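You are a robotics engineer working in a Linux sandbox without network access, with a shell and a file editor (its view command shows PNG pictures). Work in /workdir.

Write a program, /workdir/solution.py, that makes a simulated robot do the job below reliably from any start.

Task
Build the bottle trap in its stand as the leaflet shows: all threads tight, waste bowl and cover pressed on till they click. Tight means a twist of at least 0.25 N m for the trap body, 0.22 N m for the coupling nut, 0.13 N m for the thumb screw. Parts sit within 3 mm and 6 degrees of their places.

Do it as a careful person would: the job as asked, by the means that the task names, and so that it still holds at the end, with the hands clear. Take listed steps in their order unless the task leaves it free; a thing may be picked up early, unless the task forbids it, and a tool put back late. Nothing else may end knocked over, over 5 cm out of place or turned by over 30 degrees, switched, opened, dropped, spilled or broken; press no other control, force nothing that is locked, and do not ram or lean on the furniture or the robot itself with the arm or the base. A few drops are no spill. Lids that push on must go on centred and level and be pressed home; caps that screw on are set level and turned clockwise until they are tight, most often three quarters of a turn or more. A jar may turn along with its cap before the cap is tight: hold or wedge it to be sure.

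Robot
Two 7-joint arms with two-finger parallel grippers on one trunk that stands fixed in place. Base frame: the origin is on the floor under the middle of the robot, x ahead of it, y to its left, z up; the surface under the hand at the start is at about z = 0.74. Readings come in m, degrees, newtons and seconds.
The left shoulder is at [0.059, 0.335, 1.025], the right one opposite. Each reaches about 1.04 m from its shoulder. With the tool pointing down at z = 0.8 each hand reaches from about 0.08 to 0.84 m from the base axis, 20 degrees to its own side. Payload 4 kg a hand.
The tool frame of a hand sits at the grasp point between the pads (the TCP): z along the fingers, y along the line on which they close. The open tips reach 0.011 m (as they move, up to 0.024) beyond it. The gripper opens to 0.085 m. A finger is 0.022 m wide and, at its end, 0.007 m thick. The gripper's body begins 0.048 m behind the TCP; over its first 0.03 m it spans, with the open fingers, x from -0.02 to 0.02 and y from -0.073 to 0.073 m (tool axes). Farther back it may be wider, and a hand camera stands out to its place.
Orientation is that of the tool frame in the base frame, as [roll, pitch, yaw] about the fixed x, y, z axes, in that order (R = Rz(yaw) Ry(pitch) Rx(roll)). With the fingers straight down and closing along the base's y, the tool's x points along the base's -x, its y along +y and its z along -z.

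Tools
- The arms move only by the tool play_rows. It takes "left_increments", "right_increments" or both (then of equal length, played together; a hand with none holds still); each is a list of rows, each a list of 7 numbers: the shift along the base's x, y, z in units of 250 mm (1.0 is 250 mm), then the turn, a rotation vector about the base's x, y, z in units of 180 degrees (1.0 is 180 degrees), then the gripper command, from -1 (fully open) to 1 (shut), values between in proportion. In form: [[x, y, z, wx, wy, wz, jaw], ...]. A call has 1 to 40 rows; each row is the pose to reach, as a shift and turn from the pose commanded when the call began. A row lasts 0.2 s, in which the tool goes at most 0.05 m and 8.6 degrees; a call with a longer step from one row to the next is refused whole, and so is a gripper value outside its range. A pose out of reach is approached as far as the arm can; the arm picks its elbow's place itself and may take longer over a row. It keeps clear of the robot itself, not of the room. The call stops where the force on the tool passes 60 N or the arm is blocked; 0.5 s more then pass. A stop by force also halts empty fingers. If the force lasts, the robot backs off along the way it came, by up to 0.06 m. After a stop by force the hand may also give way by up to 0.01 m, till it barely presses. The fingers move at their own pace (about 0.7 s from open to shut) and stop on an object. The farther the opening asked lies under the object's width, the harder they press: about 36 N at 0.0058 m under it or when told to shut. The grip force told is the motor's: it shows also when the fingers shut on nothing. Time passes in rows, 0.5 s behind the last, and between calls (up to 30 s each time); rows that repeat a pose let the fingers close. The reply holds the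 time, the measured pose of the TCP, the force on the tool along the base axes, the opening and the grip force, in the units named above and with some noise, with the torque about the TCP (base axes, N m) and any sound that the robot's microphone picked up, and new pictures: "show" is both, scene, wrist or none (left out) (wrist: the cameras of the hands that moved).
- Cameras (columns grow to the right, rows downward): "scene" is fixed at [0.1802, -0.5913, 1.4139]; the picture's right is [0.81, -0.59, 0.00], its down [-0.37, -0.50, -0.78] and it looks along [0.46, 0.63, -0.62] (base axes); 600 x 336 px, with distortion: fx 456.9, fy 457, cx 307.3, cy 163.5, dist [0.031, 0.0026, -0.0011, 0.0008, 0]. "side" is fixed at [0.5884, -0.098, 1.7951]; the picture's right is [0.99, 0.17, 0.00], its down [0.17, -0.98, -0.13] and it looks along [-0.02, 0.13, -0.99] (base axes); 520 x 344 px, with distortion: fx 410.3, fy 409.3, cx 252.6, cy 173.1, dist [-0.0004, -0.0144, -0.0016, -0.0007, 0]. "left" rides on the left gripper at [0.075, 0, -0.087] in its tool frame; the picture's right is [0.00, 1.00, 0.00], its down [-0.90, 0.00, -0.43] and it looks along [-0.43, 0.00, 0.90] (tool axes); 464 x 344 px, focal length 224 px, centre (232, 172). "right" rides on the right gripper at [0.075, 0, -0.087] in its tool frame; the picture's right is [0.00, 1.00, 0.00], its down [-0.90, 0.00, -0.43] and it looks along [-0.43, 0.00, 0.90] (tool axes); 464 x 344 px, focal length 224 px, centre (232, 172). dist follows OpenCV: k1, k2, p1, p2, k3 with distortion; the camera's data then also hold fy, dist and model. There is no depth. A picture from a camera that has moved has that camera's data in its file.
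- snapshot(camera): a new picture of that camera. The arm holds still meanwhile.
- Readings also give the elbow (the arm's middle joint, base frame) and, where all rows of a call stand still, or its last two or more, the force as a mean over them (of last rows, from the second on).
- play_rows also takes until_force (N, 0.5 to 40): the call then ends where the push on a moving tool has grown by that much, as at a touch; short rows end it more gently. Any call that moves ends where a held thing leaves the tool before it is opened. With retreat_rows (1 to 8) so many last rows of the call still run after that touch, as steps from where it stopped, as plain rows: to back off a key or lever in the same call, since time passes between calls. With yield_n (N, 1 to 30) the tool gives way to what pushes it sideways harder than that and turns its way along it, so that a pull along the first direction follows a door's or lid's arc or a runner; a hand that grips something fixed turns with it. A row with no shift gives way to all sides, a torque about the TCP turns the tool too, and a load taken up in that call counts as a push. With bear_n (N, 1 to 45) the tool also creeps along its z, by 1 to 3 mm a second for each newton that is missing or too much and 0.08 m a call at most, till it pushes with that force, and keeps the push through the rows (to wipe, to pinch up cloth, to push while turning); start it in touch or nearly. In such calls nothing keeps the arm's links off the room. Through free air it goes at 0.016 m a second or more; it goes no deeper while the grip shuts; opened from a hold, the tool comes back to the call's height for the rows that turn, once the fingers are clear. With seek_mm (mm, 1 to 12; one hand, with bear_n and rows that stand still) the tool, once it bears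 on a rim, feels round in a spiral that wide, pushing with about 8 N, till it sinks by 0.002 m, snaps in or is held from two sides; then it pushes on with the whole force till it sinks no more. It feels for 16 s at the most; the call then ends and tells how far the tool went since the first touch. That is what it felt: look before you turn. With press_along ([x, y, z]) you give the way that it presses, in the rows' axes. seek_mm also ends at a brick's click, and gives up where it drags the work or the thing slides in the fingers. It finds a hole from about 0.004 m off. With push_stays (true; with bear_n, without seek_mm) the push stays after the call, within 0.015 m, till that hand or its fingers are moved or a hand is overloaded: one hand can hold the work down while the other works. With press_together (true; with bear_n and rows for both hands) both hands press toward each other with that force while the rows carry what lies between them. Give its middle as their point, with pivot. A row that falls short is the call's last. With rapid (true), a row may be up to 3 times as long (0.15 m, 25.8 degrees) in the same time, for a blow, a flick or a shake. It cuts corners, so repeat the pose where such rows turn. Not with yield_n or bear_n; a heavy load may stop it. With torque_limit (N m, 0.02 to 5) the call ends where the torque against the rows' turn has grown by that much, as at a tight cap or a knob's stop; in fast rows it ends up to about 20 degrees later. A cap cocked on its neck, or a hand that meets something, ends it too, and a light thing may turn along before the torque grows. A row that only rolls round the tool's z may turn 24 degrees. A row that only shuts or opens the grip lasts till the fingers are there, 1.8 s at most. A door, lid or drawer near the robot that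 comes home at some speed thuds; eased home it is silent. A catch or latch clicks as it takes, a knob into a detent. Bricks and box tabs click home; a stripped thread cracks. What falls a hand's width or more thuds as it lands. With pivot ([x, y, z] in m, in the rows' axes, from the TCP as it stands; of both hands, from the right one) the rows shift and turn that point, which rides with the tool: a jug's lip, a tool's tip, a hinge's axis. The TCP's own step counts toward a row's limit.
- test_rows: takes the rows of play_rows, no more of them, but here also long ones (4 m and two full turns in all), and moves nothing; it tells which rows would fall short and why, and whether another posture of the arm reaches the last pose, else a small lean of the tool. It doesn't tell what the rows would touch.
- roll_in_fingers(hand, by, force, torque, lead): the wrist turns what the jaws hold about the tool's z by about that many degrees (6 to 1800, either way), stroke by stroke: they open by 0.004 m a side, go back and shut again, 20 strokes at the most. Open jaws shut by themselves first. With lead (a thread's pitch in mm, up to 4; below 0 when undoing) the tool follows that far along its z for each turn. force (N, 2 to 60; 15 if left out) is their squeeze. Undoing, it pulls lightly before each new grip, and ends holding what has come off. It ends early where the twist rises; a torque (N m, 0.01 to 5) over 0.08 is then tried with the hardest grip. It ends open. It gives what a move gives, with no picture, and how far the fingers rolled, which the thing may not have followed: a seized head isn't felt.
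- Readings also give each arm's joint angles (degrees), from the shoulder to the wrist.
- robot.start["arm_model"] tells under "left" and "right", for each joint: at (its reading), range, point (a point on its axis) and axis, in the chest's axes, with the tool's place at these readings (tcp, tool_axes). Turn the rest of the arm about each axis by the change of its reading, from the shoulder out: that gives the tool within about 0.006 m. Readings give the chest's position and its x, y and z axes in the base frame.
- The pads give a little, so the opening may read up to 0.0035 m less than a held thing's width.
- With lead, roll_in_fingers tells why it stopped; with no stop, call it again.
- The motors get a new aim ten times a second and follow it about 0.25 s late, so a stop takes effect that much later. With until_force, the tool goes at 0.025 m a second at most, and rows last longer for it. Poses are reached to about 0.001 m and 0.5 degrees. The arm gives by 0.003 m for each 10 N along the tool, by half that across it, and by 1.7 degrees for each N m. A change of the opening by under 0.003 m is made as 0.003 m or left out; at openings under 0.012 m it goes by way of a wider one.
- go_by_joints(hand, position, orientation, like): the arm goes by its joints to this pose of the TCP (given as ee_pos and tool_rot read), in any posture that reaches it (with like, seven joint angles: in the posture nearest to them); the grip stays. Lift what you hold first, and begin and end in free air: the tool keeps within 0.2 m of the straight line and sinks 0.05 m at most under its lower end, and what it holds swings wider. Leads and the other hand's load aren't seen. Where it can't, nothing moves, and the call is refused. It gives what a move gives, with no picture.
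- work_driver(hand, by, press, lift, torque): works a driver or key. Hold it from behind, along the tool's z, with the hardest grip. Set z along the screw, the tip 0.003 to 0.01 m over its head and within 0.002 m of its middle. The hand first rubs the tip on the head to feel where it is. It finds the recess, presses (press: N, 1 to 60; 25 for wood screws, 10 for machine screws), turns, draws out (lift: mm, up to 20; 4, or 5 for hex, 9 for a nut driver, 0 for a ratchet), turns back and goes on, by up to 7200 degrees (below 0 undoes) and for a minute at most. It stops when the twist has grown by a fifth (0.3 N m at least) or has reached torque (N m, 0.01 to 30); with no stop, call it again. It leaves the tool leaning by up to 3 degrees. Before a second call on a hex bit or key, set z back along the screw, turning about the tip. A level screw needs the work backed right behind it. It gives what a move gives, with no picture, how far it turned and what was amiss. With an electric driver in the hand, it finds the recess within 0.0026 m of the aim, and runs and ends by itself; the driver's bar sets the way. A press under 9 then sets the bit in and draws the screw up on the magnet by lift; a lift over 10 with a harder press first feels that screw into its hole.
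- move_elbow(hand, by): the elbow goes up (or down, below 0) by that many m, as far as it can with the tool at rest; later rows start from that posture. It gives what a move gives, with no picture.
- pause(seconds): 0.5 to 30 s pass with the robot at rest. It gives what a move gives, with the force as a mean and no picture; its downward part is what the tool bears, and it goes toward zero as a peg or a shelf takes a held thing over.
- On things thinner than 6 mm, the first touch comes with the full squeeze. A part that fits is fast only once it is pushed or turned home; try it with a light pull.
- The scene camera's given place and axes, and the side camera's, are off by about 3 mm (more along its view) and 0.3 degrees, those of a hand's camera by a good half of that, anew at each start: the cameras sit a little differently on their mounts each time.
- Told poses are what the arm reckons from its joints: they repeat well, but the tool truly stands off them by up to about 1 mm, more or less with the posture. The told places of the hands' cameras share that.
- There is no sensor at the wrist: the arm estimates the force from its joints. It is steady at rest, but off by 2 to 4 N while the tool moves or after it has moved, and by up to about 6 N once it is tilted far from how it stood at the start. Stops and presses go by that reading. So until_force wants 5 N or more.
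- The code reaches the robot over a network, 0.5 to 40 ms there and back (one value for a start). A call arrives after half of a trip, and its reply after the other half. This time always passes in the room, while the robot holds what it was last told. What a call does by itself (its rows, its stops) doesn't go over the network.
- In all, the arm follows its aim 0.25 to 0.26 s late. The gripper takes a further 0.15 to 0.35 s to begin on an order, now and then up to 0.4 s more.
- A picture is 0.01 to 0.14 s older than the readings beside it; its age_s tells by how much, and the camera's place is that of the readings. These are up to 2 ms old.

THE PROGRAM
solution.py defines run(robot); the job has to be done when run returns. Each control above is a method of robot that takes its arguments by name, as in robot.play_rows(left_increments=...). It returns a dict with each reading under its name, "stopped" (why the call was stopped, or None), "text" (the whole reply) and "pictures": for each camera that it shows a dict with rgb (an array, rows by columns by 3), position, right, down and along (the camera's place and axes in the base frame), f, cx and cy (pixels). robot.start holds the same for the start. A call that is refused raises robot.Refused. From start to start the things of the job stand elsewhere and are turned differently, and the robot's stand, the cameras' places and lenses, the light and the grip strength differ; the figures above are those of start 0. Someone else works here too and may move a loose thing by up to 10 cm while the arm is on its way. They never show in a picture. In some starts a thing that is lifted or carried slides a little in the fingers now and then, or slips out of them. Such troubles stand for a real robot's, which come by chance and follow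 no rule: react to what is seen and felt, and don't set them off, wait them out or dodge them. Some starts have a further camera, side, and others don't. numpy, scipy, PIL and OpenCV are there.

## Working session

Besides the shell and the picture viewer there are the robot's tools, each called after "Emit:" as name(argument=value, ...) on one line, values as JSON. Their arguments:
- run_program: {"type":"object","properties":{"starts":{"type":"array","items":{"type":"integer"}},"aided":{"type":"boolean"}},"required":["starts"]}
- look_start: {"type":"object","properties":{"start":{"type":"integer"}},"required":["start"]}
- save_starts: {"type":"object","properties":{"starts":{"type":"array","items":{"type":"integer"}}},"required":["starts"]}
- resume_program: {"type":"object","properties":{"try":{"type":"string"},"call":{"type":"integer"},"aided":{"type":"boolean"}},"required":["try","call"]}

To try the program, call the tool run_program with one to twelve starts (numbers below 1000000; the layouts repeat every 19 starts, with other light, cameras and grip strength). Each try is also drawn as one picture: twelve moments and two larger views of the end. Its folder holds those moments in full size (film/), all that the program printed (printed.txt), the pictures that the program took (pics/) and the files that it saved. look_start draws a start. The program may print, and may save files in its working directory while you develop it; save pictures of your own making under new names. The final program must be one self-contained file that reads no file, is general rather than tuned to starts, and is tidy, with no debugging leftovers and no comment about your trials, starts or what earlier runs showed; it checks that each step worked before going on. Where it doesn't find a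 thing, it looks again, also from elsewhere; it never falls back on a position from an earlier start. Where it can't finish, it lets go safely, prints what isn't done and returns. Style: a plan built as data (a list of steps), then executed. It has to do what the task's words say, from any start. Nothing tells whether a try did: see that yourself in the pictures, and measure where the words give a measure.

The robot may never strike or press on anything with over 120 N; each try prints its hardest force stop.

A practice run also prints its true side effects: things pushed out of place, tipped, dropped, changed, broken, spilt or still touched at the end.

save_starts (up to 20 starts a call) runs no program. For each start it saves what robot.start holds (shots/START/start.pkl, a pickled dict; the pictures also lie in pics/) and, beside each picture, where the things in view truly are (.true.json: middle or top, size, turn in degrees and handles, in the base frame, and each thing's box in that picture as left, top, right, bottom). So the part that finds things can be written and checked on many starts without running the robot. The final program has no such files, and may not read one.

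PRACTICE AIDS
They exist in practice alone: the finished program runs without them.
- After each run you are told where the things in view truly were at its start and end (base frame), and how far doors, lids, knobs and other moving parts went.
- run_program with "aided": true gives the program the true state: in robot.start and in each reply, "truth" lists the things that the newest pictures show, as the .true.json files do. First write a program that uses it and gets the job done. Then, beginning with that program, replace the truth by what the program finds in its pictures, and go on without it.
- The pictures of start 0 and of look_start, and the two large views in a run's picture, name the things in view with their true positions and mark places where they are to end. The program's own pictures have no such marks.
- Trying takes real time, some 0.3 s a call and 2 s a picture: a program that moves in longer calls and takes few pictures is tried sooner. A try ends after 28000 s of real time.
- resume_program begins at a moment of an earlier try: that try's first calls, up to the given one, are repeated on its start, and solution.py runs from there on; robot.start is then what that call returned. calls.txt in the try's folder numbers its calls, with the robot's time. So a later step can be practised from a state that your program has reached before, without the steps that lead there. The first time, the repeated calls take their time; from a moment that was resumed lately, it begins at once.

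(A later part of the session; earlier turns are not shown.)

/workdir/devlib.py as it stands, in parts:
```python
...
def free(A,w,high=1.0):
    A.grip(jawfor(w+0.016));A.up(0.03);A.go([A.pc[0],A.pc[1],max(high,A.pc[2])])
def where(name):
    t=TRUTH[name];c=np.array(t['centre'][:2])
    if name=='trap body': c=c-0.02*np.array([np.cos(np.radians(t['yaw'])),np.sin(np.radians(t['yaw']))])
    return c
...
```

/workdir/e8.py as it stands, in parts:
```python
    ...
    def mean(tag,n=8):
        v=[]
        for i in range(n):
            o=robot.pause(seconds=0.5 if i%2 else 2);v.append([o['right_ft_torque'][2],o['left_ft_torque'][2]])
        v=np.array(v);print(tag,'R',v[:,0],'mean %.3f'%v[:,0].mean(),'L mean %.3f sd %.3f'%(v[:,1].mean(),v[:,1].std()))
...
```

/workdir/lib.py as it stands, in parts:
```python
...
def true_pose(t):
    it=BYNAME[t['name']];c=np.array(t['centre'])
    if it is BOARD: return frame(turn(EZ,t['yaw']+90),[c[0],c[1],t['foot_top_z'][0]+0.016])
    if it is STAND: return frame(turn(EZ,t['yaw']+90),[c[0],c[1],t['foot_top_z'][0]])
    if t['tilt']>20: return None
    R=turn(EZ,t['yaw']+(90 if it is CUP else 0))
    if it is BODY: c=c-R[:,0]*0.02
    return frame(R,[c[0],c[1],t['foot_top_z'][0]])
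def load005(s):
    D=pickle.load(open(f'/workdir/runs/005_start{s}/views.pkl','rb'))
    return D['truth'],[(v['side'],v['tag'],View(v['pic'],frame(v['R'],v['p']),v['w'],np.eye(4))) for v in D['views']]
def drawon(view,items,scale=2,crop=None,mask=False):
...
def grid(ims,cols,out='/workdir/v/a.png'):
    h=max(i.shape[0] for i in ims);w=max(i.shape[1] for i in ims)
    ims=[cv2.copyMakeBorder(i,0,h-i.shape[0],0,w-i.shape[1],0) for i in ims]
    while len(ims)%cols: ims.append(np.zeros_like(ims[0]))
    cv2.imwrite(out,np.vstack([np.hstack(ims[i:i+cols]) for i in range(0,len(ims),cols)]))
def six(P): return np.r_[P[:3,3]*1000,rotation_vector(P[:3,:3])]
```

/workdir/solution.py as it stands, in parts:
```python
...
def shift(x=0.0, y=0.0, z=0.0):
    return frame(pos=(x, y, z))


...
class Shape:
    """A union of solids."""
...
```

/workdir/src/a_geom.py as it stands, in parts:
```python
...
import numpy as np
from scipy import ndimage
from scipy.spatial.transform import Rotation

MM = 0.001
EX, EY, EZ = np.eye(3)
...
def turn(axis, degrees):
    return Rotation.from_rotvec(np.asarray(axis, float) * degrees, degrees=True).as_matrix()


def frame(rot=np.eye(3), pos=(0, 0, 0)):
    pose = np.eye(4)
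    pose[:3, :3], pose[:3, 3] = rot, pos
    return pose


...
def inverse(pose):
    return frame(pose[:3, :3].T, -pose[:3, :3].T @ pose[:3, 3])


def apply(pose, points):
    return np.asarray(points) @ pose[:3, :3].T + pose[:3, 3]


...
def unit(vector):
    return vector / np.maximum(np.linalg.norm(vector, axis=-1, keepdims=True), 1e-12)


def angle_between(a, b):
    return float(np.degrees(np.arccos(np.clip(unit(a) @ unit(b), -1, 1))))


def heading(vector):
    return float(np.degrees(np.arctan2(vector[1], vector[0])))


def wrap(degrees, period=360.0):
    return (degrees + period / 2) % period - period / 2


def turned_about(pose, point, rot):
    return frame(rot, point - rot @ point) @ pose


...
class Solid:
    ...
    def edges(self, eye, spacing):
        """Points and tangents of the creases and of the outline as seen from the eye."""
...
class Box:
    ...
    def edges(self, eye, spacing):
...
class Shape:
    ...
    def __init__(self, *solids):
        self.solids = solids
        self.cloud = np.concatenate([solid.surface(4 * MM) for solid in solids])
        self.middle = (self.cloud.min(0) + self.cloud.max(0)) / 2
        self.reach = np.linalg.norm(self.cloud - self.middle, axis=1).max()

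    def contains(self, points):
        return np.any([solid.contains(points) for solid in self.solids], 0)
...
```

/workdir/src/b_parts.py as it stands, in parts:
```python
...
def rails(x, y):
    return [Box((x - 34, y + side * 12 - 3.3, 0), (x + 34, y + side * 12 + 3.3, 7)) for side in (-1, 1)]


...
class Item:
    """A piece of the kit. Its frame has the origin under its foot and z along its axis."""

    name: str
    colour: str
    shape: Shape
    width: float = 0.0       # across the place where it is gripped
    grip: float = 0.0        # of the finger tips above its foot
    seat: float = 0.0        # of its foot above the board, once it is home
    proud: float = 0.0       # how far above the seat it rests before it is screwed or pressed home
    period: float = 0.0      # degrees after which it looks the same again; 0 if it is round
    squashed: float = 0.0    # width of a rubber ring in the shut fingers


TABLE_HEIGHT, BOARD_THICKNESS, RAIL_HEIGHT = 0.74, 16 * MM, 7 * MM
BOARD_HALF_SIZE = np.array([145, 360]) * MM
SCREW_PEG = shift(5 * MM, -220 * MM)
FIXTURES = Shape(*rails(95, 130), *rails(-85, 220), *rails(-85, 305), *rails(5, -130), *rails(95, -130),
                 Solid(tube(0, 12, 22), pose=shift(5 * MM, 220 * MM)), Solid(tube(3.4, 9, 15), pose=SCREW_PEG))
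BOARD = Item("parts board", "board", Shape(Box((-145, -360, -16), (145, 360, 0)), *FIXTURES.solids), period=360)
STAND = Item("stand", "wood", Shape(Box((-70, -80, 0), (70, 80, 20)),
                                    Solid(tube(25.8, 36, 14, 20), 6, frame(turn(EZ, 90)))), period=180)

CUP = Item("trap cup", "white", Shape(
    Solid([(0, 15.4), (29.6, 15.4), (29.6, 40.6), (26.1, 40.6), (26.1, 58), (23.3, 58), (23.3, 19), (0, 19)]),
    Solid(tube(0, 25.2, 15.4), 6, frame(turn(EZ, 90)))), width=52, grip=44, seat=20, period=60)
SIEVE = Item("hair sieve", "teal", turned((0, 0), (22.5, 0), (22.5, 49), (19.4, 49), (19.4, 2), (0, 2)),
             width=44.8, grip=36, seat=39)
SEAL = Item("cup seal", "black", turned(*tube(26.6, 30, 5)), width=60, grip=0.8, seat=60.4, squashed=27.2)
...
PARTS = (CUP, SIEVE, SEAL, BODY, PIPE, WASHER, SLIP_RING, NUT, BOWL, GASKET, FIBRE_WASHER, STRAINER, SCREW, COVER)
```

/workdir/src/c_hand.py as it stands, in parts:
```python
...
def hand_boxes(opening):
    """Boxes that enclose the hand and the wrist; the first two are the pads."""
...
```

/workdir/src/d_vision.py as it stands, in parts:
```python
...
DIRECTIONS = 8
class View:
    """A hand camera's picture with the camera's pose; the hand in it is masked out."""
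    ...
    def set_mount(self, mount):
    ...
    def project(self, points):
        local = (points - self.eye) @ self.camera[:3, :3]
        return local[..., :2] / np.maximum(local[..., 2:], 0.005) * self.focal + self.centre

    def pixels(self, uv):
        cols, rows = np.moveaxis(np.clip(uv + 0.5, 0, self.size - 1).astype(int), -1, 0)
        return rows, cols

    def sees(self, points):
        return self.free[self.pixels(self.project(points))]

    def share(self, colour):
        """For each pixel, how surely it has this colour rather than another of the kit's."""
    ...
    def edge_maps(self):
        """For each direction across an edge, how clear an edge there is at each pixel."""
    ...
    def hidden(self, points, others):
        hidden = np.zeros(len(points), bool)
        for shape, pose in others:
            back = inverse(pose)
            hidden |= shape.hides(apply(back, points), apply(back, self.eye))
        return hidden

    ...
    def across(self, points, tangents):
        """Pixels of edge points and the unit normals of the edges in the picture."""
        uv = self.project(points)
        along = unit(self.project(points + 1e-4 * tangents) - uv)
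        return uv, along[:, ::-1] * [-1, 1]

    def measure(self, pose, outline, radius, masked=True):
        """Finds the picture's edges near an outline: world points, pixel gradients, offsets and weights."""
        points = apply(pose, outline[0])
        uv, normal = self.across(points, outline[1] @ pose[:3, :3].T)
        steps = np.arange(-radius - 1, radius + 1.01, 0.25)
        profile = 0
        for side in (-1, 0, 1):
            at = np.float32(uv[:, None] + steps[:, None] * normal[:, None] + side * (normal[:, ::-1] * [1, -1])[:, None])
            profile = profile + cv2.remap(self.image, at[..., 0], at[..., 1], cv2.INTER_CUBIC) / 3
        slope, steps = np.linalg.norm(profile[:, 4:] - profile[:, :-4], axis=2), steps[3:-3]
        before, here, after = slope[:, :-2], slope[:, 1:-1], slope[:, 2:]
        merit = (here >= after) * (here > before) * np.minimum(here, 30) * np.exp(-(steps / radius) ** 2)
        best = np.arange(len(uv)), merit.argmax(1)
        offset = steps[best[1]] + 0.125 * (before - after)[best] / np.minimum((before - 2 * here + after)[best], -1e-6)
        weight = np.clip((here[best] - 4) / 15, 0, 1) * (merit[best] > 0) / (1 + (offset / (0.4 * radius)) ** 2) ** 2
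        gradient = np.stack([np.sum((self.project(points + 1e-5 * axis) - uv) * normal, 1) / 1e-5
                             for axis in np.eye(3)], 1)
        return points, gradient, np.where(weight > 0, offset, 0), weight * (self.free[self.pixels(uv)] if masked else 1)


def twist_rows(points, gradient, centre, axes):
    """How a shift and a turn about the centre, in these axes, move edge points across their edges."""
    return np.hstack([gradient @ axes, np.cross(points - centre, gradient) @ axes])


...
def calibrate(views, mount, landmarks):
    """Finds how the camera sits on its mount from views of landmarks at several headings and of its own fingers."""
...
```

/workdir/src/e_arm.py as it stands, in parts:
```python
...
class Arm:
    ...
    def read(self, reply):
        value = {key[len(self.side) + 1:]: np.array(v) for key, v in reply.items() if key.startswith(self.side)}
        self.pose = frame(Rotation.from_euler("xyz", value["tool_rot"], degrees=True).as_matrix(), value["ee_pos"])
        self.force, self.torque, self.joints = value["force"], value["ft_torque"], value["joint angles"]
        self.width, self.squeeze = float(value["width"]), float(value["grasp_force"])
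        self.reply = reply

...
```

```bash
cd /workdir && cat > mk2.sh <<'E'
#!/bin/bash
(for f in src/*.py; do cat $f; echo; echo; done; cat dev.py "$1") > solution.py
E
cat > t1.py <<'E'
from lib import *
ims=[]
for s in (2,8):
    T,V=load005(s);B=true_pose(T['trap parts board']);S=B@shift(0.04)
    print(T['trap parts board'],T.get('trap stand'))
    for side in ('left','right'):
        vs=[v for sd,tag,v in V if sd==side and tag=='cal'];t=time.time()
        print([(tag,np.round(six(v.tool)).tolist()) for sd,tag,v in V if sd==side])
        m,(b,st)=calibrate(vs,np.eye(4),[(BOARD.shape,B),(STAND.shape,S)])
        print(s,side,six(m),'board',six(b)-six(B),'stand',(six(st)-six(S))[[0,1,2,5]],round(time.time()-t,1))
        if s==2 and side=='left':
          for v in vs: ims.append(drawon(v,[(BOARD.shape,b),(STAND.shape,st),(Shape(*hand_boxes(v.opening)[:2]),v.tool)],scale=2,mask=False))
grid(ims,2)
E
python3 t1.py
```

```text
{'name': 'trap parts board', 'centre': [0.546, 0.051, 0.759], 'size': [0.72, 0.29, 0.038], 'yaw': -90.0, 'tilt': 0, 'foot_top_z': [0.74, 0.778]} {'name': 'trap stand', 'centre': [0.586, 0.051, 0.773], 'size': [0.16, 0.14, 0.034], 'yaw': -90.0, 'tilt': 0, 'foot_top_z': [0.756, 0.79]}
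[('start', [466.0, 280.0, 1029.0, 0.0, 180.0, -0.0]), ('survey', [526.0, 270.0, 1020.0, 31.0, -177.0, -0.0]), ('cal', [536.0, 172.0, 951.0, 0.0, 180.0, -0.0]), ('cal', [536.0, 171.0, 949.0, -127.0, 127.0, -0.0]), ('cal', [536.0, 170.0, 950.0, 180.0, 0.0, 0.0]), ('cal', [536.0, 171.0, 950.0, 127.0, 127.0, -0.0]), ('survey', [616.0, 322.0, 1000.0, -177.0, -31.0, 0.0])]
2 left [ 1.299  0.412  0.183 -0.1   -0.582  0.698] board [-3.189 -2.176  0.209 -0.036 -0.005 -0.879] stand [-3.384 -2.703  0.978 -0.866] 6.7
[('start', [535.0, -92.0, 1011.0, -0.0, 180.0, -0.0]), ('survey', [527.0, -168.0, 1019.0, -31.0, -177.0, 0.0]), ('cal', [536.0, -70.0, 951.0, -0.0, -180.0, 0.0]), ('cal', [536.0, -69.0, 950.0, -128.0, -127.0, -0.0]), ('cal', [536.0, -69.0, 950.0, -180.0, 1.0, -0.0]), ('cal', [536.0, -69.0, 950.0, -127.0, 127.0, 0.0]), ('survey', [616.0, -219.0, 1000.0, 177.0, -31.0, -0.0])]
2 right [ 0.117  1.543  1.751  0.087 -0.215  0.119] board [ 0.144  0.133 -1.582  0.008 -0.012  0.03 ] stand [-0.013  0.394 -1.018  0.128] 6.3
{'name': 'trap parts board', 'centre': [0.646, -0.099, 0.759], 'size': [0.72, 0.29, 0.038], 'yaw': -90.0, 'tilt': 0, 'foot_top_z': [0.74, 0.778]} {'name': 'trap stand', 'centre': [0.686, -0.099, 0.773], 'size': [0.16, 0.14, 0.034], 'yaw': -90.0, 'tilt': 0, 'foot_top_z': [0.756, 0.79]}
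[('start', [442.0, 126.0, 1066.0, -0.0, 180.0, -0.0]), ('survey', [626.0, 120.0, 1021.0, 31.0, -177.0, -0.0]), ('cal', [636.0, 22.0, 949.0, 0.0, 180.0, -0.0]), ('cal', [635.0, 21.0, 950.0, -127.0, 127.0, 0.0]), ('cal', [636.0, 21.0, 950.0, 180.0, 0.0, -0.0]), ('cal', [636.0, 22.0, 950.0, -127.0, -127.0, 0.0]), ('survey', [716.0, 171.0, 999.0, 177.0, 31.0, -0.0])]
8 left [ 1.12   0.827  0.001  0.091 -0.216  0.806] board [ 0.306 -1.016 -0.286 -0.05  -0.001 -0.741] stand [ 0.298 -1.805 -1.314 -0.698] 6.0
[('start', [495.0, -225.0, 1037.0, -0.0, 180.0, 0.0]), ('survey', [626.0, -318.0, 1018.0, -31.0, -177.0, 1.0]), ('cal', [635.0, -219.0, 951.0, 0.0, -180.0, 0.0]), ('cal', [636.0, -219.0, 951.0, -127.0, -127.0, 0.0]), ('cal', [636.0, -219.0, 950.0, -180.0, 0.0, -0.0]), ('cal', [636.0, -219.0, 950.0, -127.0, 127.0, -0.0]), ('survey', [717.0, -368.0, 1000.0, 177.0, -31.0, -0.0])]
8 right [-0.141  0.457 -1.342  0.017 -0.145  0.077] board [ 0.183  0.221 -1.339  0.019 -0.015  0.098] stand [ 0.004  0.73  -1.454  0.205] 6.3
```

View /workdir/v/a.png

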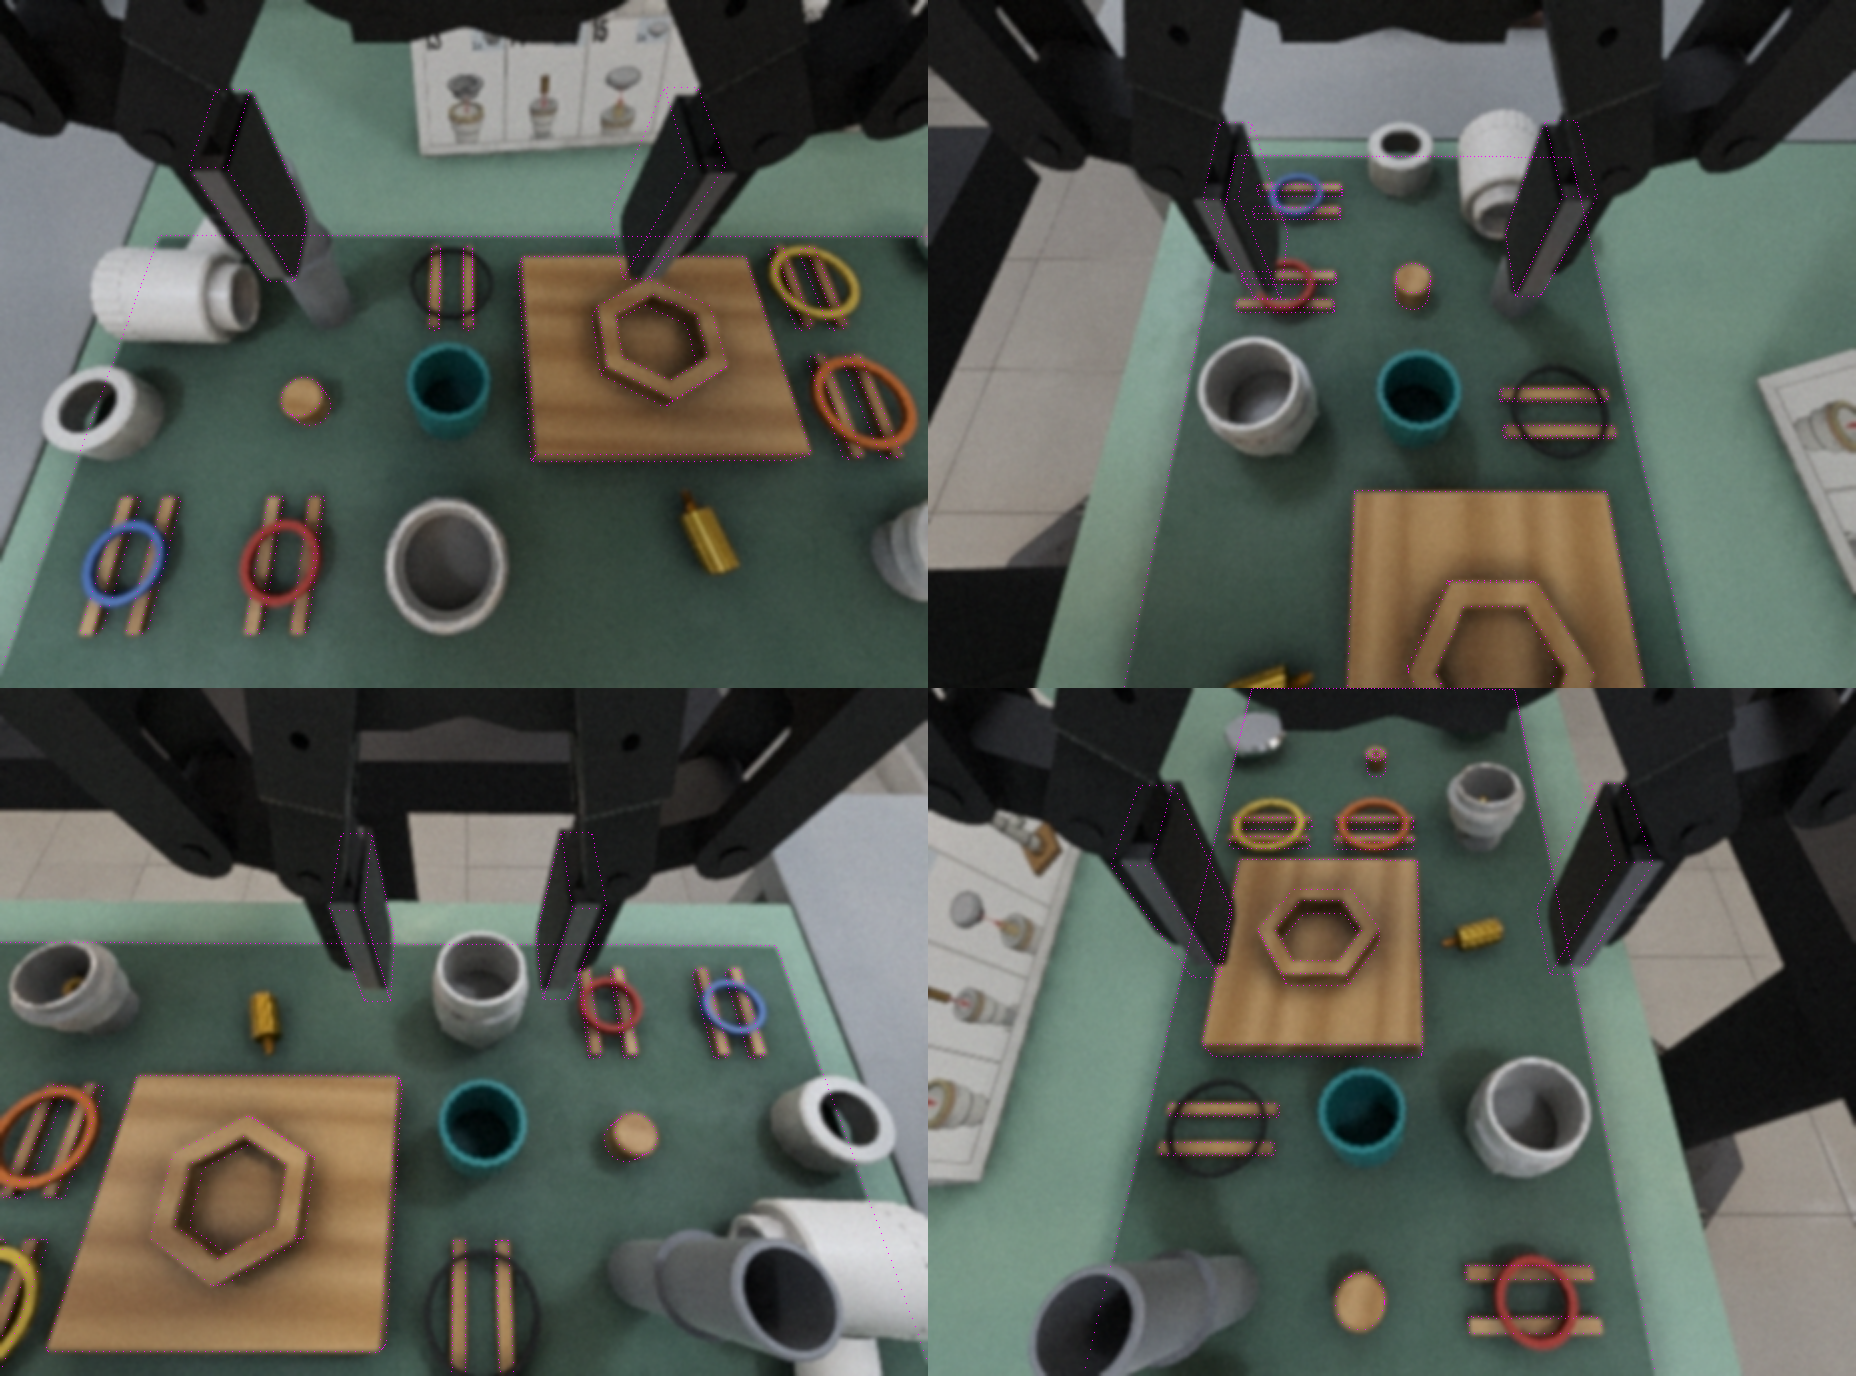

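```bash
cd /workdir && python3 - <<'E'
s=open('src/d_vision.py').read()
i=s.index('def twist_rows')
s=s[:i].rstrip('\n')+'''

    def agreement(self, item, pose, others=(), moves=np.zeros((1, 3))):
        """How well edges and colours bear out the item at the pose, after each move, and how much of it shows."""
        points, tangents = self.outline(item.shape, pose, pixels=4)
        points, body = apply(pose, points), apply(pose, item.shape.samples)
        uv, normal = self.across(points, tangents @ pose[:3, :3].T)
        facing = np.round(np.arctan2(normal[:, 1], normal[:, 0]) * DIRECTIONS / np.pi).astype(int) % DIRECTIONS
        distance = np.linalg.norm(apply(pose, item.shape.middle) - self.eye)
        sideways = np.c_[normal, 0 * facing] @ self.camera[:3, :3].T * 3.5 * distance / self.focal
        beside = np.concatenate([points + sideways, points - sideways])
        behind = beside + unit(beside - self.eye) * 2 * item.shape.reach
        beside = beside[~self.hidden(behind, [(item.shape, pose)])]
        means, shown = [], 1.0
        for samples, layer in ((points, None), (body, self.share(item.colour)), (beside, self.share(item.colour))):
            rows, cols = self.pixels(self.project(samples + moves[:, None]))
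            seen = self.free[rows, cols] & ~self.hidden(samples, others)
            values = self.edge_maps[facing, rows, cols] if layer is None else layer[rows, cols]
            means.append(np.sum(values * seen, 1) / (seen.sum(1) + 1))
            shown = np.minimum(shown, seen.sum(1) / (len(samples) + 1))
        return np.sqrt(np.maximum(means[0] * (means[1] - means[2]), 0)), shown


# ---------------------------------------------------------------- fitting shapes to pictures

def twist_rows(points, gradient, centre, axes):
    """How a shift and a turn about the centre, in these axes, move edge points across their edges."""
    return np.hstack([gradient @ axes, np.cross(points - centre, gradient) @ axes])


def twisted(pose, twist, centre, axes=np.eye(3)):
    rot = Rotation.from_rotvec(axes @ twist[3:]).as_matrix()
    return shift(*(axes @ twist[:3])) @ turned_about(pose, centre, rot)


def variances(slack):
    """Variances from a slack: three shifts in mm and three turns in degrees."""
    return (np.array(slack) * np.repeat([MM, np.pi / 180], 3)) ** 2


def fit(shape, pose, views, slack, others=(), radius=4.0, axes=np.eye(3), centre=None):
    """Moves a shape, within its slack, until its edges lie on those in the pictures."""
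    centre = apply(pose, shape.middle) if centre is None else centre
    prior, twist, found = 1 / variances(slack), np.zeros(6), pose
    for step in range(9):
        if step in (0, 4):
            outlines = [view.outline(shape, found, others) for view in views]
        matrix, vector = np.diag(prior), -prior * twist
        for view, outline in zip(views, outlines):
            if len(outline[0]):
                points, gradient, offset, weight = view.measure(found, outline, max(1.5, radius * 0.72 ** step))
                rows = twist_rows(points, gradient, centre + axes @ twist[:3], axes)
                depth = np.r_[0.008 * (centre - view.eye) @ axes, 0, 0, 0]
                doubt = np.diag(variances((0.2, 0.2, 0.2, 0.4, 0.4, 0.1))) + np.outer(depth, depth)
                weighted = np.linalg.solve(np.eye(6) + (rows.T * weight) @ rows @ doubt, rows.T * weight)
                matrix, vector = matrix + weighted @ rows, vector + weighted @ offset
        twist = twist + np.linalg.solve(matrix, vector)
        found = twisted(pose, twist, centre, axes)
    return found


def calibrate(views, landmarks, others=()):
    """Finds how a camera sits on its mount, and where the landmarks are, from views at several headings."""
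    mount, poses = np.eye(4), [pose for _, pose in landmarks]
    prior = 1 / np.concatenate([variances((2, 2, 2, 0.2, 0.2, 0.2))] + [variances((20, 20, 0.2, 0.03, 0.03, 3))] * len(poses))
    state = np.zeros(len(prior))
    for step in range(10):
        if step in (0, 5):
            outlines = [[view.outline(shape, pose, others, pixels=4) for (shape, _), pose in zip(landmarks, poses)]
                        for view in views]
        matrix, vector = np.diag(prior), -prior * state
        for view, sights in zip(views, outlines):
            square, column = np.zeros_like(matrix), np.zeros_like(vector)
            for i, (pose, outline) in enumerate(zip(poses, sights)):
                points, gradient, offset, weight = view.measure(pose, outline, max(1.5, 6 * 0.75 ** step))
                rows = np.zeros((len(points), len(prior)))
                rows[:, :6] = -twist_rows(points, gradient, view.eye, view.camera[:3, :3])
                rows[:, 6 * i + 6:6 * i + 12] = twist_rows(points, gradient, pose[:3, 3], np.eye(3))
                square, column = square + (rows.T * weight) @ rows, column + rows.T @ (weight * offset)
            own = square[:, :6] @ np.linalg.inv(square[:6, :6] + np.diag(1 / variances((0.3, 0.3, 0.3, 0.04, 0.04, 0.04))))
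            matrix, vector = matrix + square - own @ square[:6], vector + column - own @ column[:6]
        change = np.linalg.solve(matrix, vector)
        state += change
        mount = mount @ twisted(np.eye(4), change[:6], np.zeros(3))
        poses = [twisted(pose, change[6 * i + 6:6 * i + 12], pose[:3, 3]) for i, pose in enumerate(poses)]
        for view in views:
            view.set_mount(mount)
    return mount, poses
'''
s=s.replace("def measure(self, pose, outline, radius, masked=True):","def measure(self, pose, outline, radius):").replace("weight * (self.free[self.pixels(uv)] if masked else 1)","weight * self.free[self.pixels(uv)]")
open('src/d_vision.py','w').write(s)
s=open('src/a_geom.py').read()
s=s.replace("""        self.reach = np.linalg.norm(self.cloud - self.middle, axis=1).max()
""","""        self.reach = np.linalg.norm(self.cloud - self.middle, axis=1).max()
        self.samples = self.cloud[np.linspace(0, len(self.cloud) - 1, 97).astype(int)]
""")
open('src/a_geom.py','w').write(s)
E
cat > t1.py <<'E'
from lib import *
for s in (0,1,2,5,8,17):
    T,V=load005(s);B=true_pose(T['trap parts board']);S=B@shift(0.04)
    for side in ('left','right'):
      for tags in (('cal',),('cal','survey','start')):
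        vs=[v for sd,tag,v in V if sd==side and tag in tags];t=time.time()
        for v in vs: v.set_mount(np.eye(4))
        m,(b,st)=calibrate(vs,[(BOARD.shape,B),(STAND.shape,S)])
        print(s,side,len(vs),six(m),'board',(six(b)-six(B))[[0,1,2,5]],'stand',(six(st)-six(S))[[0,1,2,5]],round(time.time()-t,1))
E
python3 t1.py
```

```text
0 left 4 [ 0.63  -0.073 -3.281  0.102 -0.084 -0.05 ] board [ 0.654 -0.457  0.052 -0.218] stand [ 0.986 -1.048 -0.082 -0.042] 3.4
0 left 7 [ 0.285 -0.447 -3.317  0.042 -0.006 -0.102] board [ 0.506 -0.381  0.083 -0.143] stand [ 1.077 -0.861 -0.111  0.009] 5.1
0 right 4 [ 2.066  0.905 -2.56  -0.27  -0.01  -0.029] board [ 0.443 -0.616 -0.032 -0.054] stand [ 0.484 -0.115  0.005 -0.035] 3.0
0 right 7 [ 1.878  0.609 -2.543 -0.327  0.01  -0.033] board [ 0.417 -0.506  0.03  -0.052] stand [ 0.553 -0.067 -0.056 -0.036] 4.7
1 left 4 [ 2.993  2.63   0.034 -0.075  0.017 -0.041] board [-0.658 -1.169  0.041 -0.256] stand [-0.703 -1.717 -0.052 -0.128] 3.2
1 left 7 [ 2.644  1.611 -0.116 -0.207 -0.008 -0.162] board [-0.902 -0.438  0.096 -0.11 ] stand [-0.498 -1.081 -0.103 -0.049] 4.8
1 right 4 [-0.658  2.006 -2.746  0.037  0.008  0.014] board [-0.222 -0.137  0.064  0.106] stand [-0.148  0.466 -0.098  0.096] 2.9
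1 right 7 [-0.804  1.844 -2.596  0.003  0.011  0.078] board [-0.345 -0.052  0.132  0.062] stand [-0.075  0.418 -0.163  0.056] 4.4
2 left 4 [ 0.033  0.555  0.365 -0.044 -0.18  -0.087] board [-1.359 -1.582 -0.246  0.008] stand [-1.423 -1.985  0.247  0.007] 2.7
2 left 7 [-0.497  0.168  0.517 -0.099 -0.07  -0.101] board [-1.625 -1.684 -0.203  0.015] stand [-1.412 -1.885  0.207  0.031] 4.1
2 right 4 [-0.256  1.898  0.352  0.049 -0.117 -0.046] board [-0.338  0.054 -0.105  0.218] stand [-0.42   0.582  0.101  0.298] 2.7
2 right 7 [-0.294  1.809  0.488  0.036 -0.094 -0.093] board [-0.579  0.007 -0.106  0.289] stand [-0.556  0.464  0.102  0.346] 4.4
5 left 4 [-2.771  0.011 -1.95   0.128 -0.084 -0.003] board [ 0.548  1.711  0.033 -0.06 ] stand [ 0.676  1.314 -0.051  0.029] 2.8
5 left 7 [-2.641 -0.251 -1.944  0.098 -0.138  0.008] board [ 0.324  1.4    0.011 -0.1  ] stand [ 0.635  1.164 -0.028 -0.009] 4.3
5 right 4 [ 0.32   1.086 -4.831  0.115 -0.142 -0.072] board [ 0.438 -0.068 -0.002  0.066] stand [ 0.276  0.463 -0.045  0.167] 2.7
5 right 7 [ 0.192  0.525 -4.699  0.009 -0.148 -0.01 ] board [ 0.464  0.205 -0.002  0.038] stand [ 0.345  0.595 -0.041  0.1  ] 4.3
8 left 4 [ 1.264  1.4   -1.597  0.103 -0.099 -0.066] board [ 2.029 -0.497  0.115  0.061] stand [ 2.213 -1.074 -0.135  0.152] 2.8
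8 left 7 [ 0.989  0.967 -1.628  0.042 -0.049 -0.003] board [ 1.842 -0.653  0.152  0.003] stand [ 2.168 -1.269 -0.171  0.096] 4.2
8 right 4 [-0.106  0.921 -2.694 -0.015 -0.12  -0.053] board [-0.184  0.128 -0.012  0.254] stand [-0.315  0.819 -0.016  0.339] 3.3
8 right 7 [-0.24   0.627 -2.683 -0.047 -0.125  0.007] board [0.034 0.174 0.023 0.193] stand [-0.062  0.753 -0.05   0.279] 5.2
17 left 4 [-1.921  1.61  -0.83   0.329  0.017  0.037] board [-0.843  1.654  0.078 -0.137] stand [-0.8    1.083 -0.092 -0.033] 3.2
17 left 7 [-1.769  2.012 -0.578  0.426  0.048 -0.019] board [-0.626  1.475  0.046 -0.054] stand [-0.68   0.972 -0.06   0.025] 4.8
17 right 4 [ 1.483  0.346 -0.281  0.061  0.107  0.027] board [ 0.529 -0.383  0.071 -0.069] stand [ 0.463  0.244 -0.076 -0.076] 3.3
17 right 7 [ 1.449  0.194 -0.097  0.065  0.144 -0.106] board [ 0.081 -0.119  0.074  0.059] stand [ 0.186  0.548 -0.076  0.086] 5.3
```

```bash
cd /workdir && cat > t2.py <<'E'
from lib import *
from scipy.optimize import least_squares
# per view free fit of the camera (6 dof) + focal + centre, board fixed at the truth
for s in (0,1,2,5,8,17):
    T,V=load005(s);B=true_pose(T['trap parts board']);S=B@shift(0.04)
    for side in ('left','right'):
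        vs=[v for sd,tag,v in V if sd==side]
        m,(b,st)=calibrate(vs,[(BOARD.shape,B),(STAND.shape,S)])
        f0=vs[0].focal;c0=vs[0].centre.copy()
        outl=[[v.outline(sh,P,pixels=4) for sh,P in ((BOARD.shape,B),(STAND.shape,S))] for v in vs]
        n=len(vs);k1=0
        for it in range(8):
            M=np.eye(6*n+4)*1e-3;g=np.zeros(6*n+4);res=[]
            for j,v in enumerate(vs):
                for P,o in zip((B,S),outl[j]):
                    if not len(o[0]): continue
                    p,gr,off,w=v.measure(P,o,max(1.5,4*0.7**it))
                    uv,nn=v.across(p,o[1]@P[:3,:3].T);d=(uv-v.centre)/v.focal
                    R=np.zeros((len(p),6*n+4));R[:,6*j:6*j+6]=-twist_rows(p,gr,v.eye,v.camera[:3,:3])
                    R[:,-4]=np.sum(d*nn,1);R[:,-3:-1]=nn;R[:,-1]=np.sum(d*nn,1)*np.sum(d*d,1)*v.focal
                    M+=(R.T*w)@R;g+=R.T@(w*off);res.append((np.sum(w*off**2),w.sum()))
            full=np.linalg.solve(M,g)
            x=np.linalg.solve(M[:-1,:-1],g[:-1])
            for j,v in enumerate(vs):
                v.camera=v.camera@twisted(np.eye(4),x[6*j:6*j+6],np.zeros(3));v.eye=v.camera[:3,3];v.focal+=x[-3];v.centre=v.centre+x[-2:]
        r=np.sum(res,0)
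        dz=[(v.eye-v.told[:3,3])[2]*1000 for v in vs]
        print(s,side,'f',round(f0,2),'df',round(vs[0].focal-f0,2),'dc',vs[0].centre-c0,'k1 %.4f'%full[-1],'rms %.2f'%np.sqrt(r[0]/r[1]),'dz',np.round(dz,1))
E
python3 t2.py
```

```text
0 left f 224.1 df -5.36 dc [-0.473 -2.747] k1 -0.0011 rms 0.27 dz [-7.8 -6.1 -5.  -3.6 -4.1 -3.4 -5.1]
0 right f 224.1 df -2.45 dc [ 0.273 -2.383] k1 -0.0004 rms 0.24 dz [-4.  -2.7 -1.6 -0.8 -1.5 -0.8 -3.3]
1 left f 224.1 df -5.57 dc [-0.196 -2.956] k1 -0.0015 rms 0.28 dz [-10.6  -8.1  -6.7  -5.5  -6.4  -5.8  -7.7]
1 right f 224.1 df -1.63 dc [ 0.208 -1.697] k1 -0.0001 rms 0.24 dz [-0.8 -0.8  0.2  1.   0.2  1.1  0.7]
2 left f 224.1 df -5.81 dc [-0.151 -2.002] k1 -0.0015 rms 0.28 dz [-9.3 -8.7 -7.4 -6.2 -7.5 -6.2 -8.3]
2 right f 224.1 df -3.68 dc [-0.02  -2.225] k1 -0.0012 rms 0.25 dz [-5.8 -5.6 -4.8 -4.2 -4.7 -3.6 -6.7]
5 left f 224.1 df -1.87 dc [-0.643 -0.847] k1 -0.0015 rms 0.28 dz [-2.3 -1.6 -0.9  0.4 -0.5 -0.5 -1. ]
5 right f 224.1 df -2.4 dc [ 0.052 -1.923] k1 -0.0002 rms 0.23 dz [-0.6 -0.3  0.6  1.4  0.9  1.9 -0.3]
8 left f 224.1 df -2.15 dc [ 0.008 -1.971] k1 -0.0016 rms 0.26 dz [ 0.8 -2.5 -2.8 -1.  -1.9 -0.9 -1.8]
8 right f 224.1 df -4.85 dc [-0.067 -3.341] k1 -0.0008 rms 0.24 dz [-7.1 -5.7 -4.4 -3.5 -4.2 -3.5 -2.3]
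17 left f 224.1 df -0.61 dc [-0.394 -1.064] k1 -0.0022 rms 0.25 dz [-3.  -1.6 -0.2  0.9 -0.1  0.6 -0.6]
17 right f 224.1 df -4.49 dc [ 0.117 -3.266] k1 -0.0007 rms 0.25 dz [-9.4 -9.2 -6.9 -5.8 -5.4 -5.4 -9. ]
```

```bash
cd /workdir && sed -i 's/M=np.eye(6\*n+4)\*1e-3;/M=np.eye(6*n+4)*1e-3;M[-3,-3]=M[-2,-2]=1e9;/' t2.py && python3 t2.py
```

```text
0 left f 224.1 df -1.02 dc [-0. -0.] k1 -0.0016 rms 0.27 dz [-0.4  0.9  0.6  2.3  1.6  2.4  1.4]
0 right f 224.1 df 1.56 dc [-0. -0.] k1 -0.0009 rms 0.24 dz [3.8 3.8 3.5 4.4 3.6 4.5 2.8]
1 left f 224.1 df -0.82 dc [-0. -0.] k1 -0.0020 rms 0.28 dz [-1.4 -0.5 -0.8  0.8 -0.4  0.6 -0.6]
1 right f 224.1 df 1.35 dc [ 0. -0.] k1 -0.0004 rms 0.24 dz [3.8 4.  3.9 4.9 4.  5.  5.3]
2 left f 224.1 df -2.56 dc [-0. -0.] k1 -0.0016 rms 0.28 dz [-3.9 -3.6 -3.3 -2.  -3.5 -1.9 -3.4]
2 right f 224.1 df 0.32 dc [-0. -0.] k1 -0.0015 rms 0.25 dz [ 0.5  0.6  0.1  0.9  0.3  1.6 -0.9]
5 left f 224.1 df -0.61 dc [-0.  0.] k1 -0.0017 rms 0.28 dz [-0.2  0.6  0.7  2.1  1.2  1.3  0.8]
5 right f 224.1 df 1.1 dc [-0. -0.] k1 -0.0004 rms 0.23 dz [4.6 5.3 5.3 6.  5.4 6.5 5.1]
8 left f 224.1 df 1.18 dc [ 0. -0.] k1 -0.0016 rms 0.26 dz [6.6 2.8 1.5 3.4 2.4 3.5 3. ]
8 right f 224.1 df 0.61 dc [-0. -0.] k1 -0.0012 rms 0.24 dz [2.  3.1 2.9 3.7 2.8 3.8 6.1]
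17 left f 224.1 df 1.17 dc [ 0. -0.] k1 -0.0022 rms 0.25 dz [0.6 1.2 2.1 3.2 2.2 2.9 2.1]
17 right f 224.1 df 1.64 dc [-0. -0.] k1 -0.0013 rms 0.25 dz [1.  0.4 0.7 1.9 2.2 2.5 0.1]
```

```bash
cd /workdir && python3 - <<'E'
s=open('src/a_geom.py').read()
s=s.replace("from scipy import ndimage\n","from scipy import ndimage, optimize\n")
s+='''
    def settled(self, down):
        """The pose over the origin in which the shape comes to rest when it is set down this way round."""
        arms, basis = self.cloud - self.cloud.mean(0), np.eye(3)[np.abs(down) < 0.5]
        if not down[2]:
            lean = optimize.minimize(lambda lean: (arms @ unit(down + lean @ basis)).max(), [0, 0], method="Nelder-Mead",
                                     options={"initial_simplex": [[0.05, 0.05], [-0.05, 0.05], [0, -0.05]]}).x
            down = unit(down + lean @ basis)
        rot = turn(unit(np.cross(down, -EZ)) if down[2] < 1 else EX, angle_between(down, -EZ))
        return frame(rot, -np.r_[(rot @ self.middle)[:2], (self.cloud @ rot[2]).min()])
'''
open('src/a_geom.py','w').write(s)
s=open('src/b_parts.py').read()
s=s.replace('''    squashed: float = 0.0    # width of a rubber ring in the shut fingers
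''','''    squashed: float = 0.0    # width of a rubber ring in the shut fingers

    @property
    def height(self):
        return self.shape.cloud[:, 2].max()

    @property
    def is_ring(self):
        return self.height < 10 * MM

    @cached_property
    def rests(self):
        """The ways it can lie on a level surface: upright, on a side, upside down; a ring also on its rails."""
        if self.is_ring:
            return [shift(z=RAIL_HEIGHT), np.eye(4)]
        return [self.shape.settled(down) for down in [-EZ, EY, *[-EY] * (self.period == 360), EZ]]
''')
open('src/b_parts.py','w').write(s)
E
cat > src/e_scene.py <<'E'
# ---------------------------------------------------------------- finding things

CELL = 2 * MM
CONVINCING = 0.38


def evidence(views, colour, points):
    """From -0.5 to 0.5, how well the views agree that there is something of this colour at each point."""
    total, count = 0.0, 0.5
    for view in views:
        at = view.pixels(view.project(points))
        total, count = total + (view.share(colour)[at] - 0.5) * view.free[at], count + view.free[at]
    return np.float32(total / count)


def footprint(points):
    """A filter that answers to the ground covered by the points, with other colours round it."""
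    half = int(np.linalg.norm(points[:, :2], axis=1).max() / CELL) + 7
    covered = np.zeros((2 * half + 1,) * 2, np.uint8)
    covered[tuple(np.round(points[:, :2] / CELL).astype(int).T + half)] = 1
    covered = cv2.morphologyEx(covered, cv2.MORPH_CLOSE, np.ones((4, 4), np.uint8), anchor=(1, 1))
    distance = ndimage.distance_transform_edt(~ndimage.binary_fill_holes(covered))
    border = (distance > 2) & (distance < 7)
    return np.float32(covered / covered.sum() - 0.6 * border / border.sum())


def likely_poses(item, rest, views, ground, count, step=12):
    """The poses on the ground, a grid of points, at which the item's colour fills its footprint best."""
    cloud = apply(rest, item.shape.cloud)
    found = evidence(views, item.colour, ground + EZ * np.median(cloud[:, 2]))
    yaws = np.arange(0, (item.period if abs(rest[2, 2]) > 0.99 else 360) or 1, step)
    answers = np.array([cv2.filter2D(found, -1, footprint(cloud @ turn(EZ, yaw).T)) for yaw in yaws])
    best, poses = answers.max(0), []
    for _ in range(count):
        at = np.unravel_index(best.argmax(), best.shape)
        if best[at] < 0.4 * answers.max():
            break
        poses.append(frame(turn(EZ, yaws[answers[:, at[0], at[1]].argmax()]), ground[at]) @ rest)
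        best[np.linalg.norm(ground - ground[at], axis=2) < 30 * MM] = -1
    return poses


def best_views(views, item, pose, others=(), count=4):
    """The views that show most of the item, and largest."""
    points = apply(pose, item.shape.samples[::4])
    shown = [np.mean(view.sees(points) & ~view.hidden(points, others)) for view in views]
    worth = [share ** 2 / np.linalg.norm(view.eye - pose[:3, 3]) for view, share in zip(views, shown)]
    return [views[i] for i in np.argsort(worth)[::-1][:count] if shown[i] > 0.2]


def agreement(item, pose, views, others=(), moves=np.zeros((1, 3))):
    """From 0 to 1, how well the views bear out the item at the pose, after each of the moves."""
    total, weight = np.zeros(len(moves)), 0.05
    for view in views:
        score, shown = view.agreement(item, pose, others, moves)
        total, weight = total + score * shown, weight + shown
    return total / weight


def track(item, pose, views, others=(), reach=8 * MM, slack=(6, 6, 0.5, 0.3, 0.3, 12)):
    """Looks for the item on the level near a pose; returns how convincing the find is, and its pose."""
    views = best_views(views, item, pose, others)
    steps = np.arange(-reach, reach + MM, CELL)
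    moves = np.array([(x, y, 0) for x in steps for y in steps])
    pose = shift(*moves[agreement(item, pose, views, others, moves).argmax()]) @ pose
    pose = fit(item.shape, pose, views, slack, others)
    return agreement(item, pose, views, others)[0], pose


def ground_grid(centre, half_size):
    x, y = (np.arange(middle - half, middle + half, CELL) for middle, half in zip(centre, half_size))
    return np.stack(np.broadcast_arrays(x[:, None], y, centre[2]), -1)


def find_slab(item, views, ground):
    """Finds the board or the stand; of two ways round that look alike, the one that faces the robot is taken."""
    pose = likely_poses(item, np.eye(4), views, ground, 1, step=3)[0]
    yaw = wrap(heading(pose[:3, 0]), 180)
    options = [fit(item.shape, frame(turn(EZ, yaw + extra), pose[:3, 3]), views, (20, 20, 1, 0.1, 0.1, 4), radius=7)
               for extra in range(0, int(item.period), 180)]
    return max(((agreement(item, pose, views)[0], pose) for pose in options), key=lambda option: option[0])


class Scene:
    """Where the board, the stand and the parts are."""

    def __init__(self, board, stand):
        self.board, self.stand, self.poses = board, stand, {}

    def floor(self, points):
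        """The height of the table, the board or the stand's plate under each point."""
        height = np.full(np.shape(points)[:-1], self.board[2, 3] - BOARD_THICKNESS)
        for item, pose in ((BOARD, self.board), (STAND, self.stand)):
            slab = item.shape.solids[0]
            over = np.all(np.abs(apply(inverse(pose), points)[..., :2]) < slab.high[:2], -1)
            height = np.where(over, pose[2, 3] + slab.high[2], height)
        return height

    def others(self, *without):
        return [(item.shape, pose) for item, pose in self.poses.items() if item not in without]

    def clashes(self, item, pose):
        """Whether the item at this pose would share its room with another part."""
        inner = apply(pose, item.shape.samples)
        for other, place in self.poses.items():
            local = apply(inverse(place), inner)
            inside = np.all((local > other.shape.cloud.min(0)) & (local < other.shape.cloud.max(0)), 1)
            if other is not item and inside.mean() > 0.3:
                return True
        return False

    def search(self, items, views, margin=0.02):
        """Searches the board, and the table within the margin of it, for the items; returns those not found."""
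        corners = apply(self.board, [(x, y, 0) for x in (-1, 1) for y in (-1, 1)] * np.r_[BOARD_HALF_SIZE, 0])
        ground = ground_grid(self.board[:3, 3], np.ptp(corners, axis=0) / 2 + margin)
        ground[..., 2] = self.floor(ground)
        for item in items:
            self.poses.pop(item, None)
        finds = []
        for item in items:
            rivals = sum(other.colour == item.colour for other in PARTS)
            for rest in item.rests:
                for pose in likely_poses(item, rest, views, ground, rivals + 1):
                    if not self.clashes(item, pose):
                        finds.append((*track(item, pose, views, self.others()), item))
        self.finds = finds
        for score, pose, item in sorted(finds, key=lambda find: -find[0]):
            if score > CONVINCING and item not in self.poses and not self.clashes(item, pose):
                self.poses[item] = pose
        return [item for item in items if item not in self.poses]
E
git mv 2>/dev/null; mv src/e_arm.py src/f_arm.py
cat > t3.py <<'E'
from lib import *
import sys
for p in PARTS: print(p.name,[ (round(angle_between(r[:3,2],EZ),1),round(r[2,3]*1000,1)) for r in p.rests]) if len(sys.argv)>2 else 0
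for s in eval(sys.argv[1]):
    T,V=load005(s);B=true_pose(T['trap parts board']);S=B@shift(0.04)
    t=time.time()
    vs=[v for sd,tag,v in V if tag=='start']
    sc,b=find_slab(BOARD,vs,ground_grid((0.6,0,0.756),(0.4,0.6)));print('board',sc,six(b)-six(B),time.time()-t)
    sc,st=find_slab(STAND,vs,ground_grid(b[:3,3],(0.15,0.36)));print('stand',sc,six(st)-six(S),time.time()-t)
    for side in ('left','right'):
        m,(b,st)=calibrate([v for sd,tag,v in V if sd==side],[(BOARD.shape,b),(STAND.shape,st)])
    vs=[v for sd,tag,v in V]
    sn=Scene(b,st);t=time.time();print(sn.search(PARTS,vs),time.time()-t,len(sn.finds))
    for p in PARTS:
        f=sorted([(x[0],x[1]) for x in sn.finds if x[2] is p],key=lambda x:-x[0]);tt=T.get(p.name)
        P=sn.poses.get(p)
        print('%-15s'%p.name,None if P is None or tt is None else np.round((apply(P,p.shape.middle)-tt['centre'])*1000,1),tt and tt['tilt'],' '.join('%.2f/%d/%d'%(x,angle_between(Q[:3,2],EZ),np.linalg.norm(apply(Q,p.shape.middle)-tt['centre'])*1000 if tt else -1) for x,Q in f[:5]))
E
python3 t3.py [2] 1
```

```text
trap cup [(0.0, np.float64(-0.0)), (90.0, np.float64(29.5)), (180.0, np.float64(58.0))]
hair sieve [(0.0, np.float64(-0.0)), (90.0, np.float64(22.4)), (180.0, np.float64(49.0))]
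cup seal [(0.0, np.float64(7.0)), (0.0, np.float64(0.0))]
trap body [(0.0, np.float64(-0.0)), (90.0, np.float64(29.7)), (90.0, np.float64(29.7)), (180.0, np.float64(76.0))]
dip pipe [(0.0, np.float64(-0.0)), (87.3, np.float64(15.8)), (180.0, np.float64(127.0))]
pipe washer [(0.0, np.float64(7.0)), (0.0, np.float64(0.0))]
slip ring [(0.0, np.float64(7.0)), (0.0, np.float64(0.0))]
coupling nut [(0.0, np.float64(-0.0)), (90.0, np.float64(25.2)), (180.0, np.float64(29.0))]
waste bowl [(0.0, np.float64(-0.0)), (76.3, np.float64(20.3)), (180.0, np.float64(48.0))]
waste gasket [(0.0, np.float64(7.0)), (0.0, np.float64(0.0))]
fibre washer [(0.0, np.float64(7.0)), (0.0, np.float64(0.0))]
waste strainer [(0.0, np.float64(-0.0)), (0.0, np.float64(-0.0)), (180.0, np.float64(18.5))]
thumb screw [(0.0, np.float64(-0.0)), (90.0, np.float64(8.6)), (180.0, np.float64(43.0))]
waste cover [(0.0, np.float64(-0.0)), (0.0, np.float64(-0.0)), (180.0, np.float64(18.8))]
board 0.17186898798096456 [-51.472  33.615   0.068   0.004   0.      2.907] 9.798142671585083
stand 0.8091940316628736 [-3.052  0.339  1.675  0.005 -0.015  0.178] 10.1649010181427Traceback (most recent call last):
  File "/workdir/t3.py", line 13, in <module>
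    sn=Scene(b,st);t=time.time();print(sn.search(PARTS,vs),time.time()-t,len(sn.finds))
                                       ~~~~~~~~~^^^^^^^^^^
  File "/workdir/src/e_scene.py", line 115, in search
    ground = ground_grid(self.board[:3, 3], np.ptp(corners, axis=0) / 2 + margin)
  File "/workdir/src/e_scene.py", line 71, in ground_grid
    x, y = (np.arange(middle - half, middle + half, CELL) for middle, half in zip(centre, half_size))
    ^^^^
ValueError: too many values to unpack (expected 2)
```

```bash
cd /workdir && sed -i 's/for middle, half in zip(centre, half_size))/for middle, half in zip(centre[:2], half_size))/' src/e_scene.py && cat > t4.py <<'E'
from lib import *
ims=[]
for s in range(19):
    st=pickle.load(open(f'shots/{s}/start.pkl','rb'));vs=[]
    for side in ('left','right'):
        tool=frame(Rotation.from_euler('xyz',st[side+'_tool_rot'],degrees=True).as_matrix(),st[side+'_ee_pos'])
        vs.append(View(st['pictures'][side],tool,st[side+'_width'],np.eye(4)))
    g=ground_grid((0.6,0,0.756),(0.3,0.55))
    e=evidence(vs,'board',g)
    rgb=np.zeros(g.shape,np.uint8)
    for v in vs:
        at=v.pixels(v.project(g));rgb[v.free[at]]=np.clip(v.image[at],0,255)[v.free[at]]
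    im=np.vstack([rgb[::-1,::-1,::-1],cv2.cvtColor(((e+0.5)*255).astype(np.uint8)[::-1,::-1],cv2.COLOR_GRAY2BGR)])
    ims.append(cv2.resize(im,None,fx=0.55,fy=0.55,interpolation=cv2.INTER_AREA))
grid(ims,5)
E
python3 t4.py
```

```text
(no output)
```

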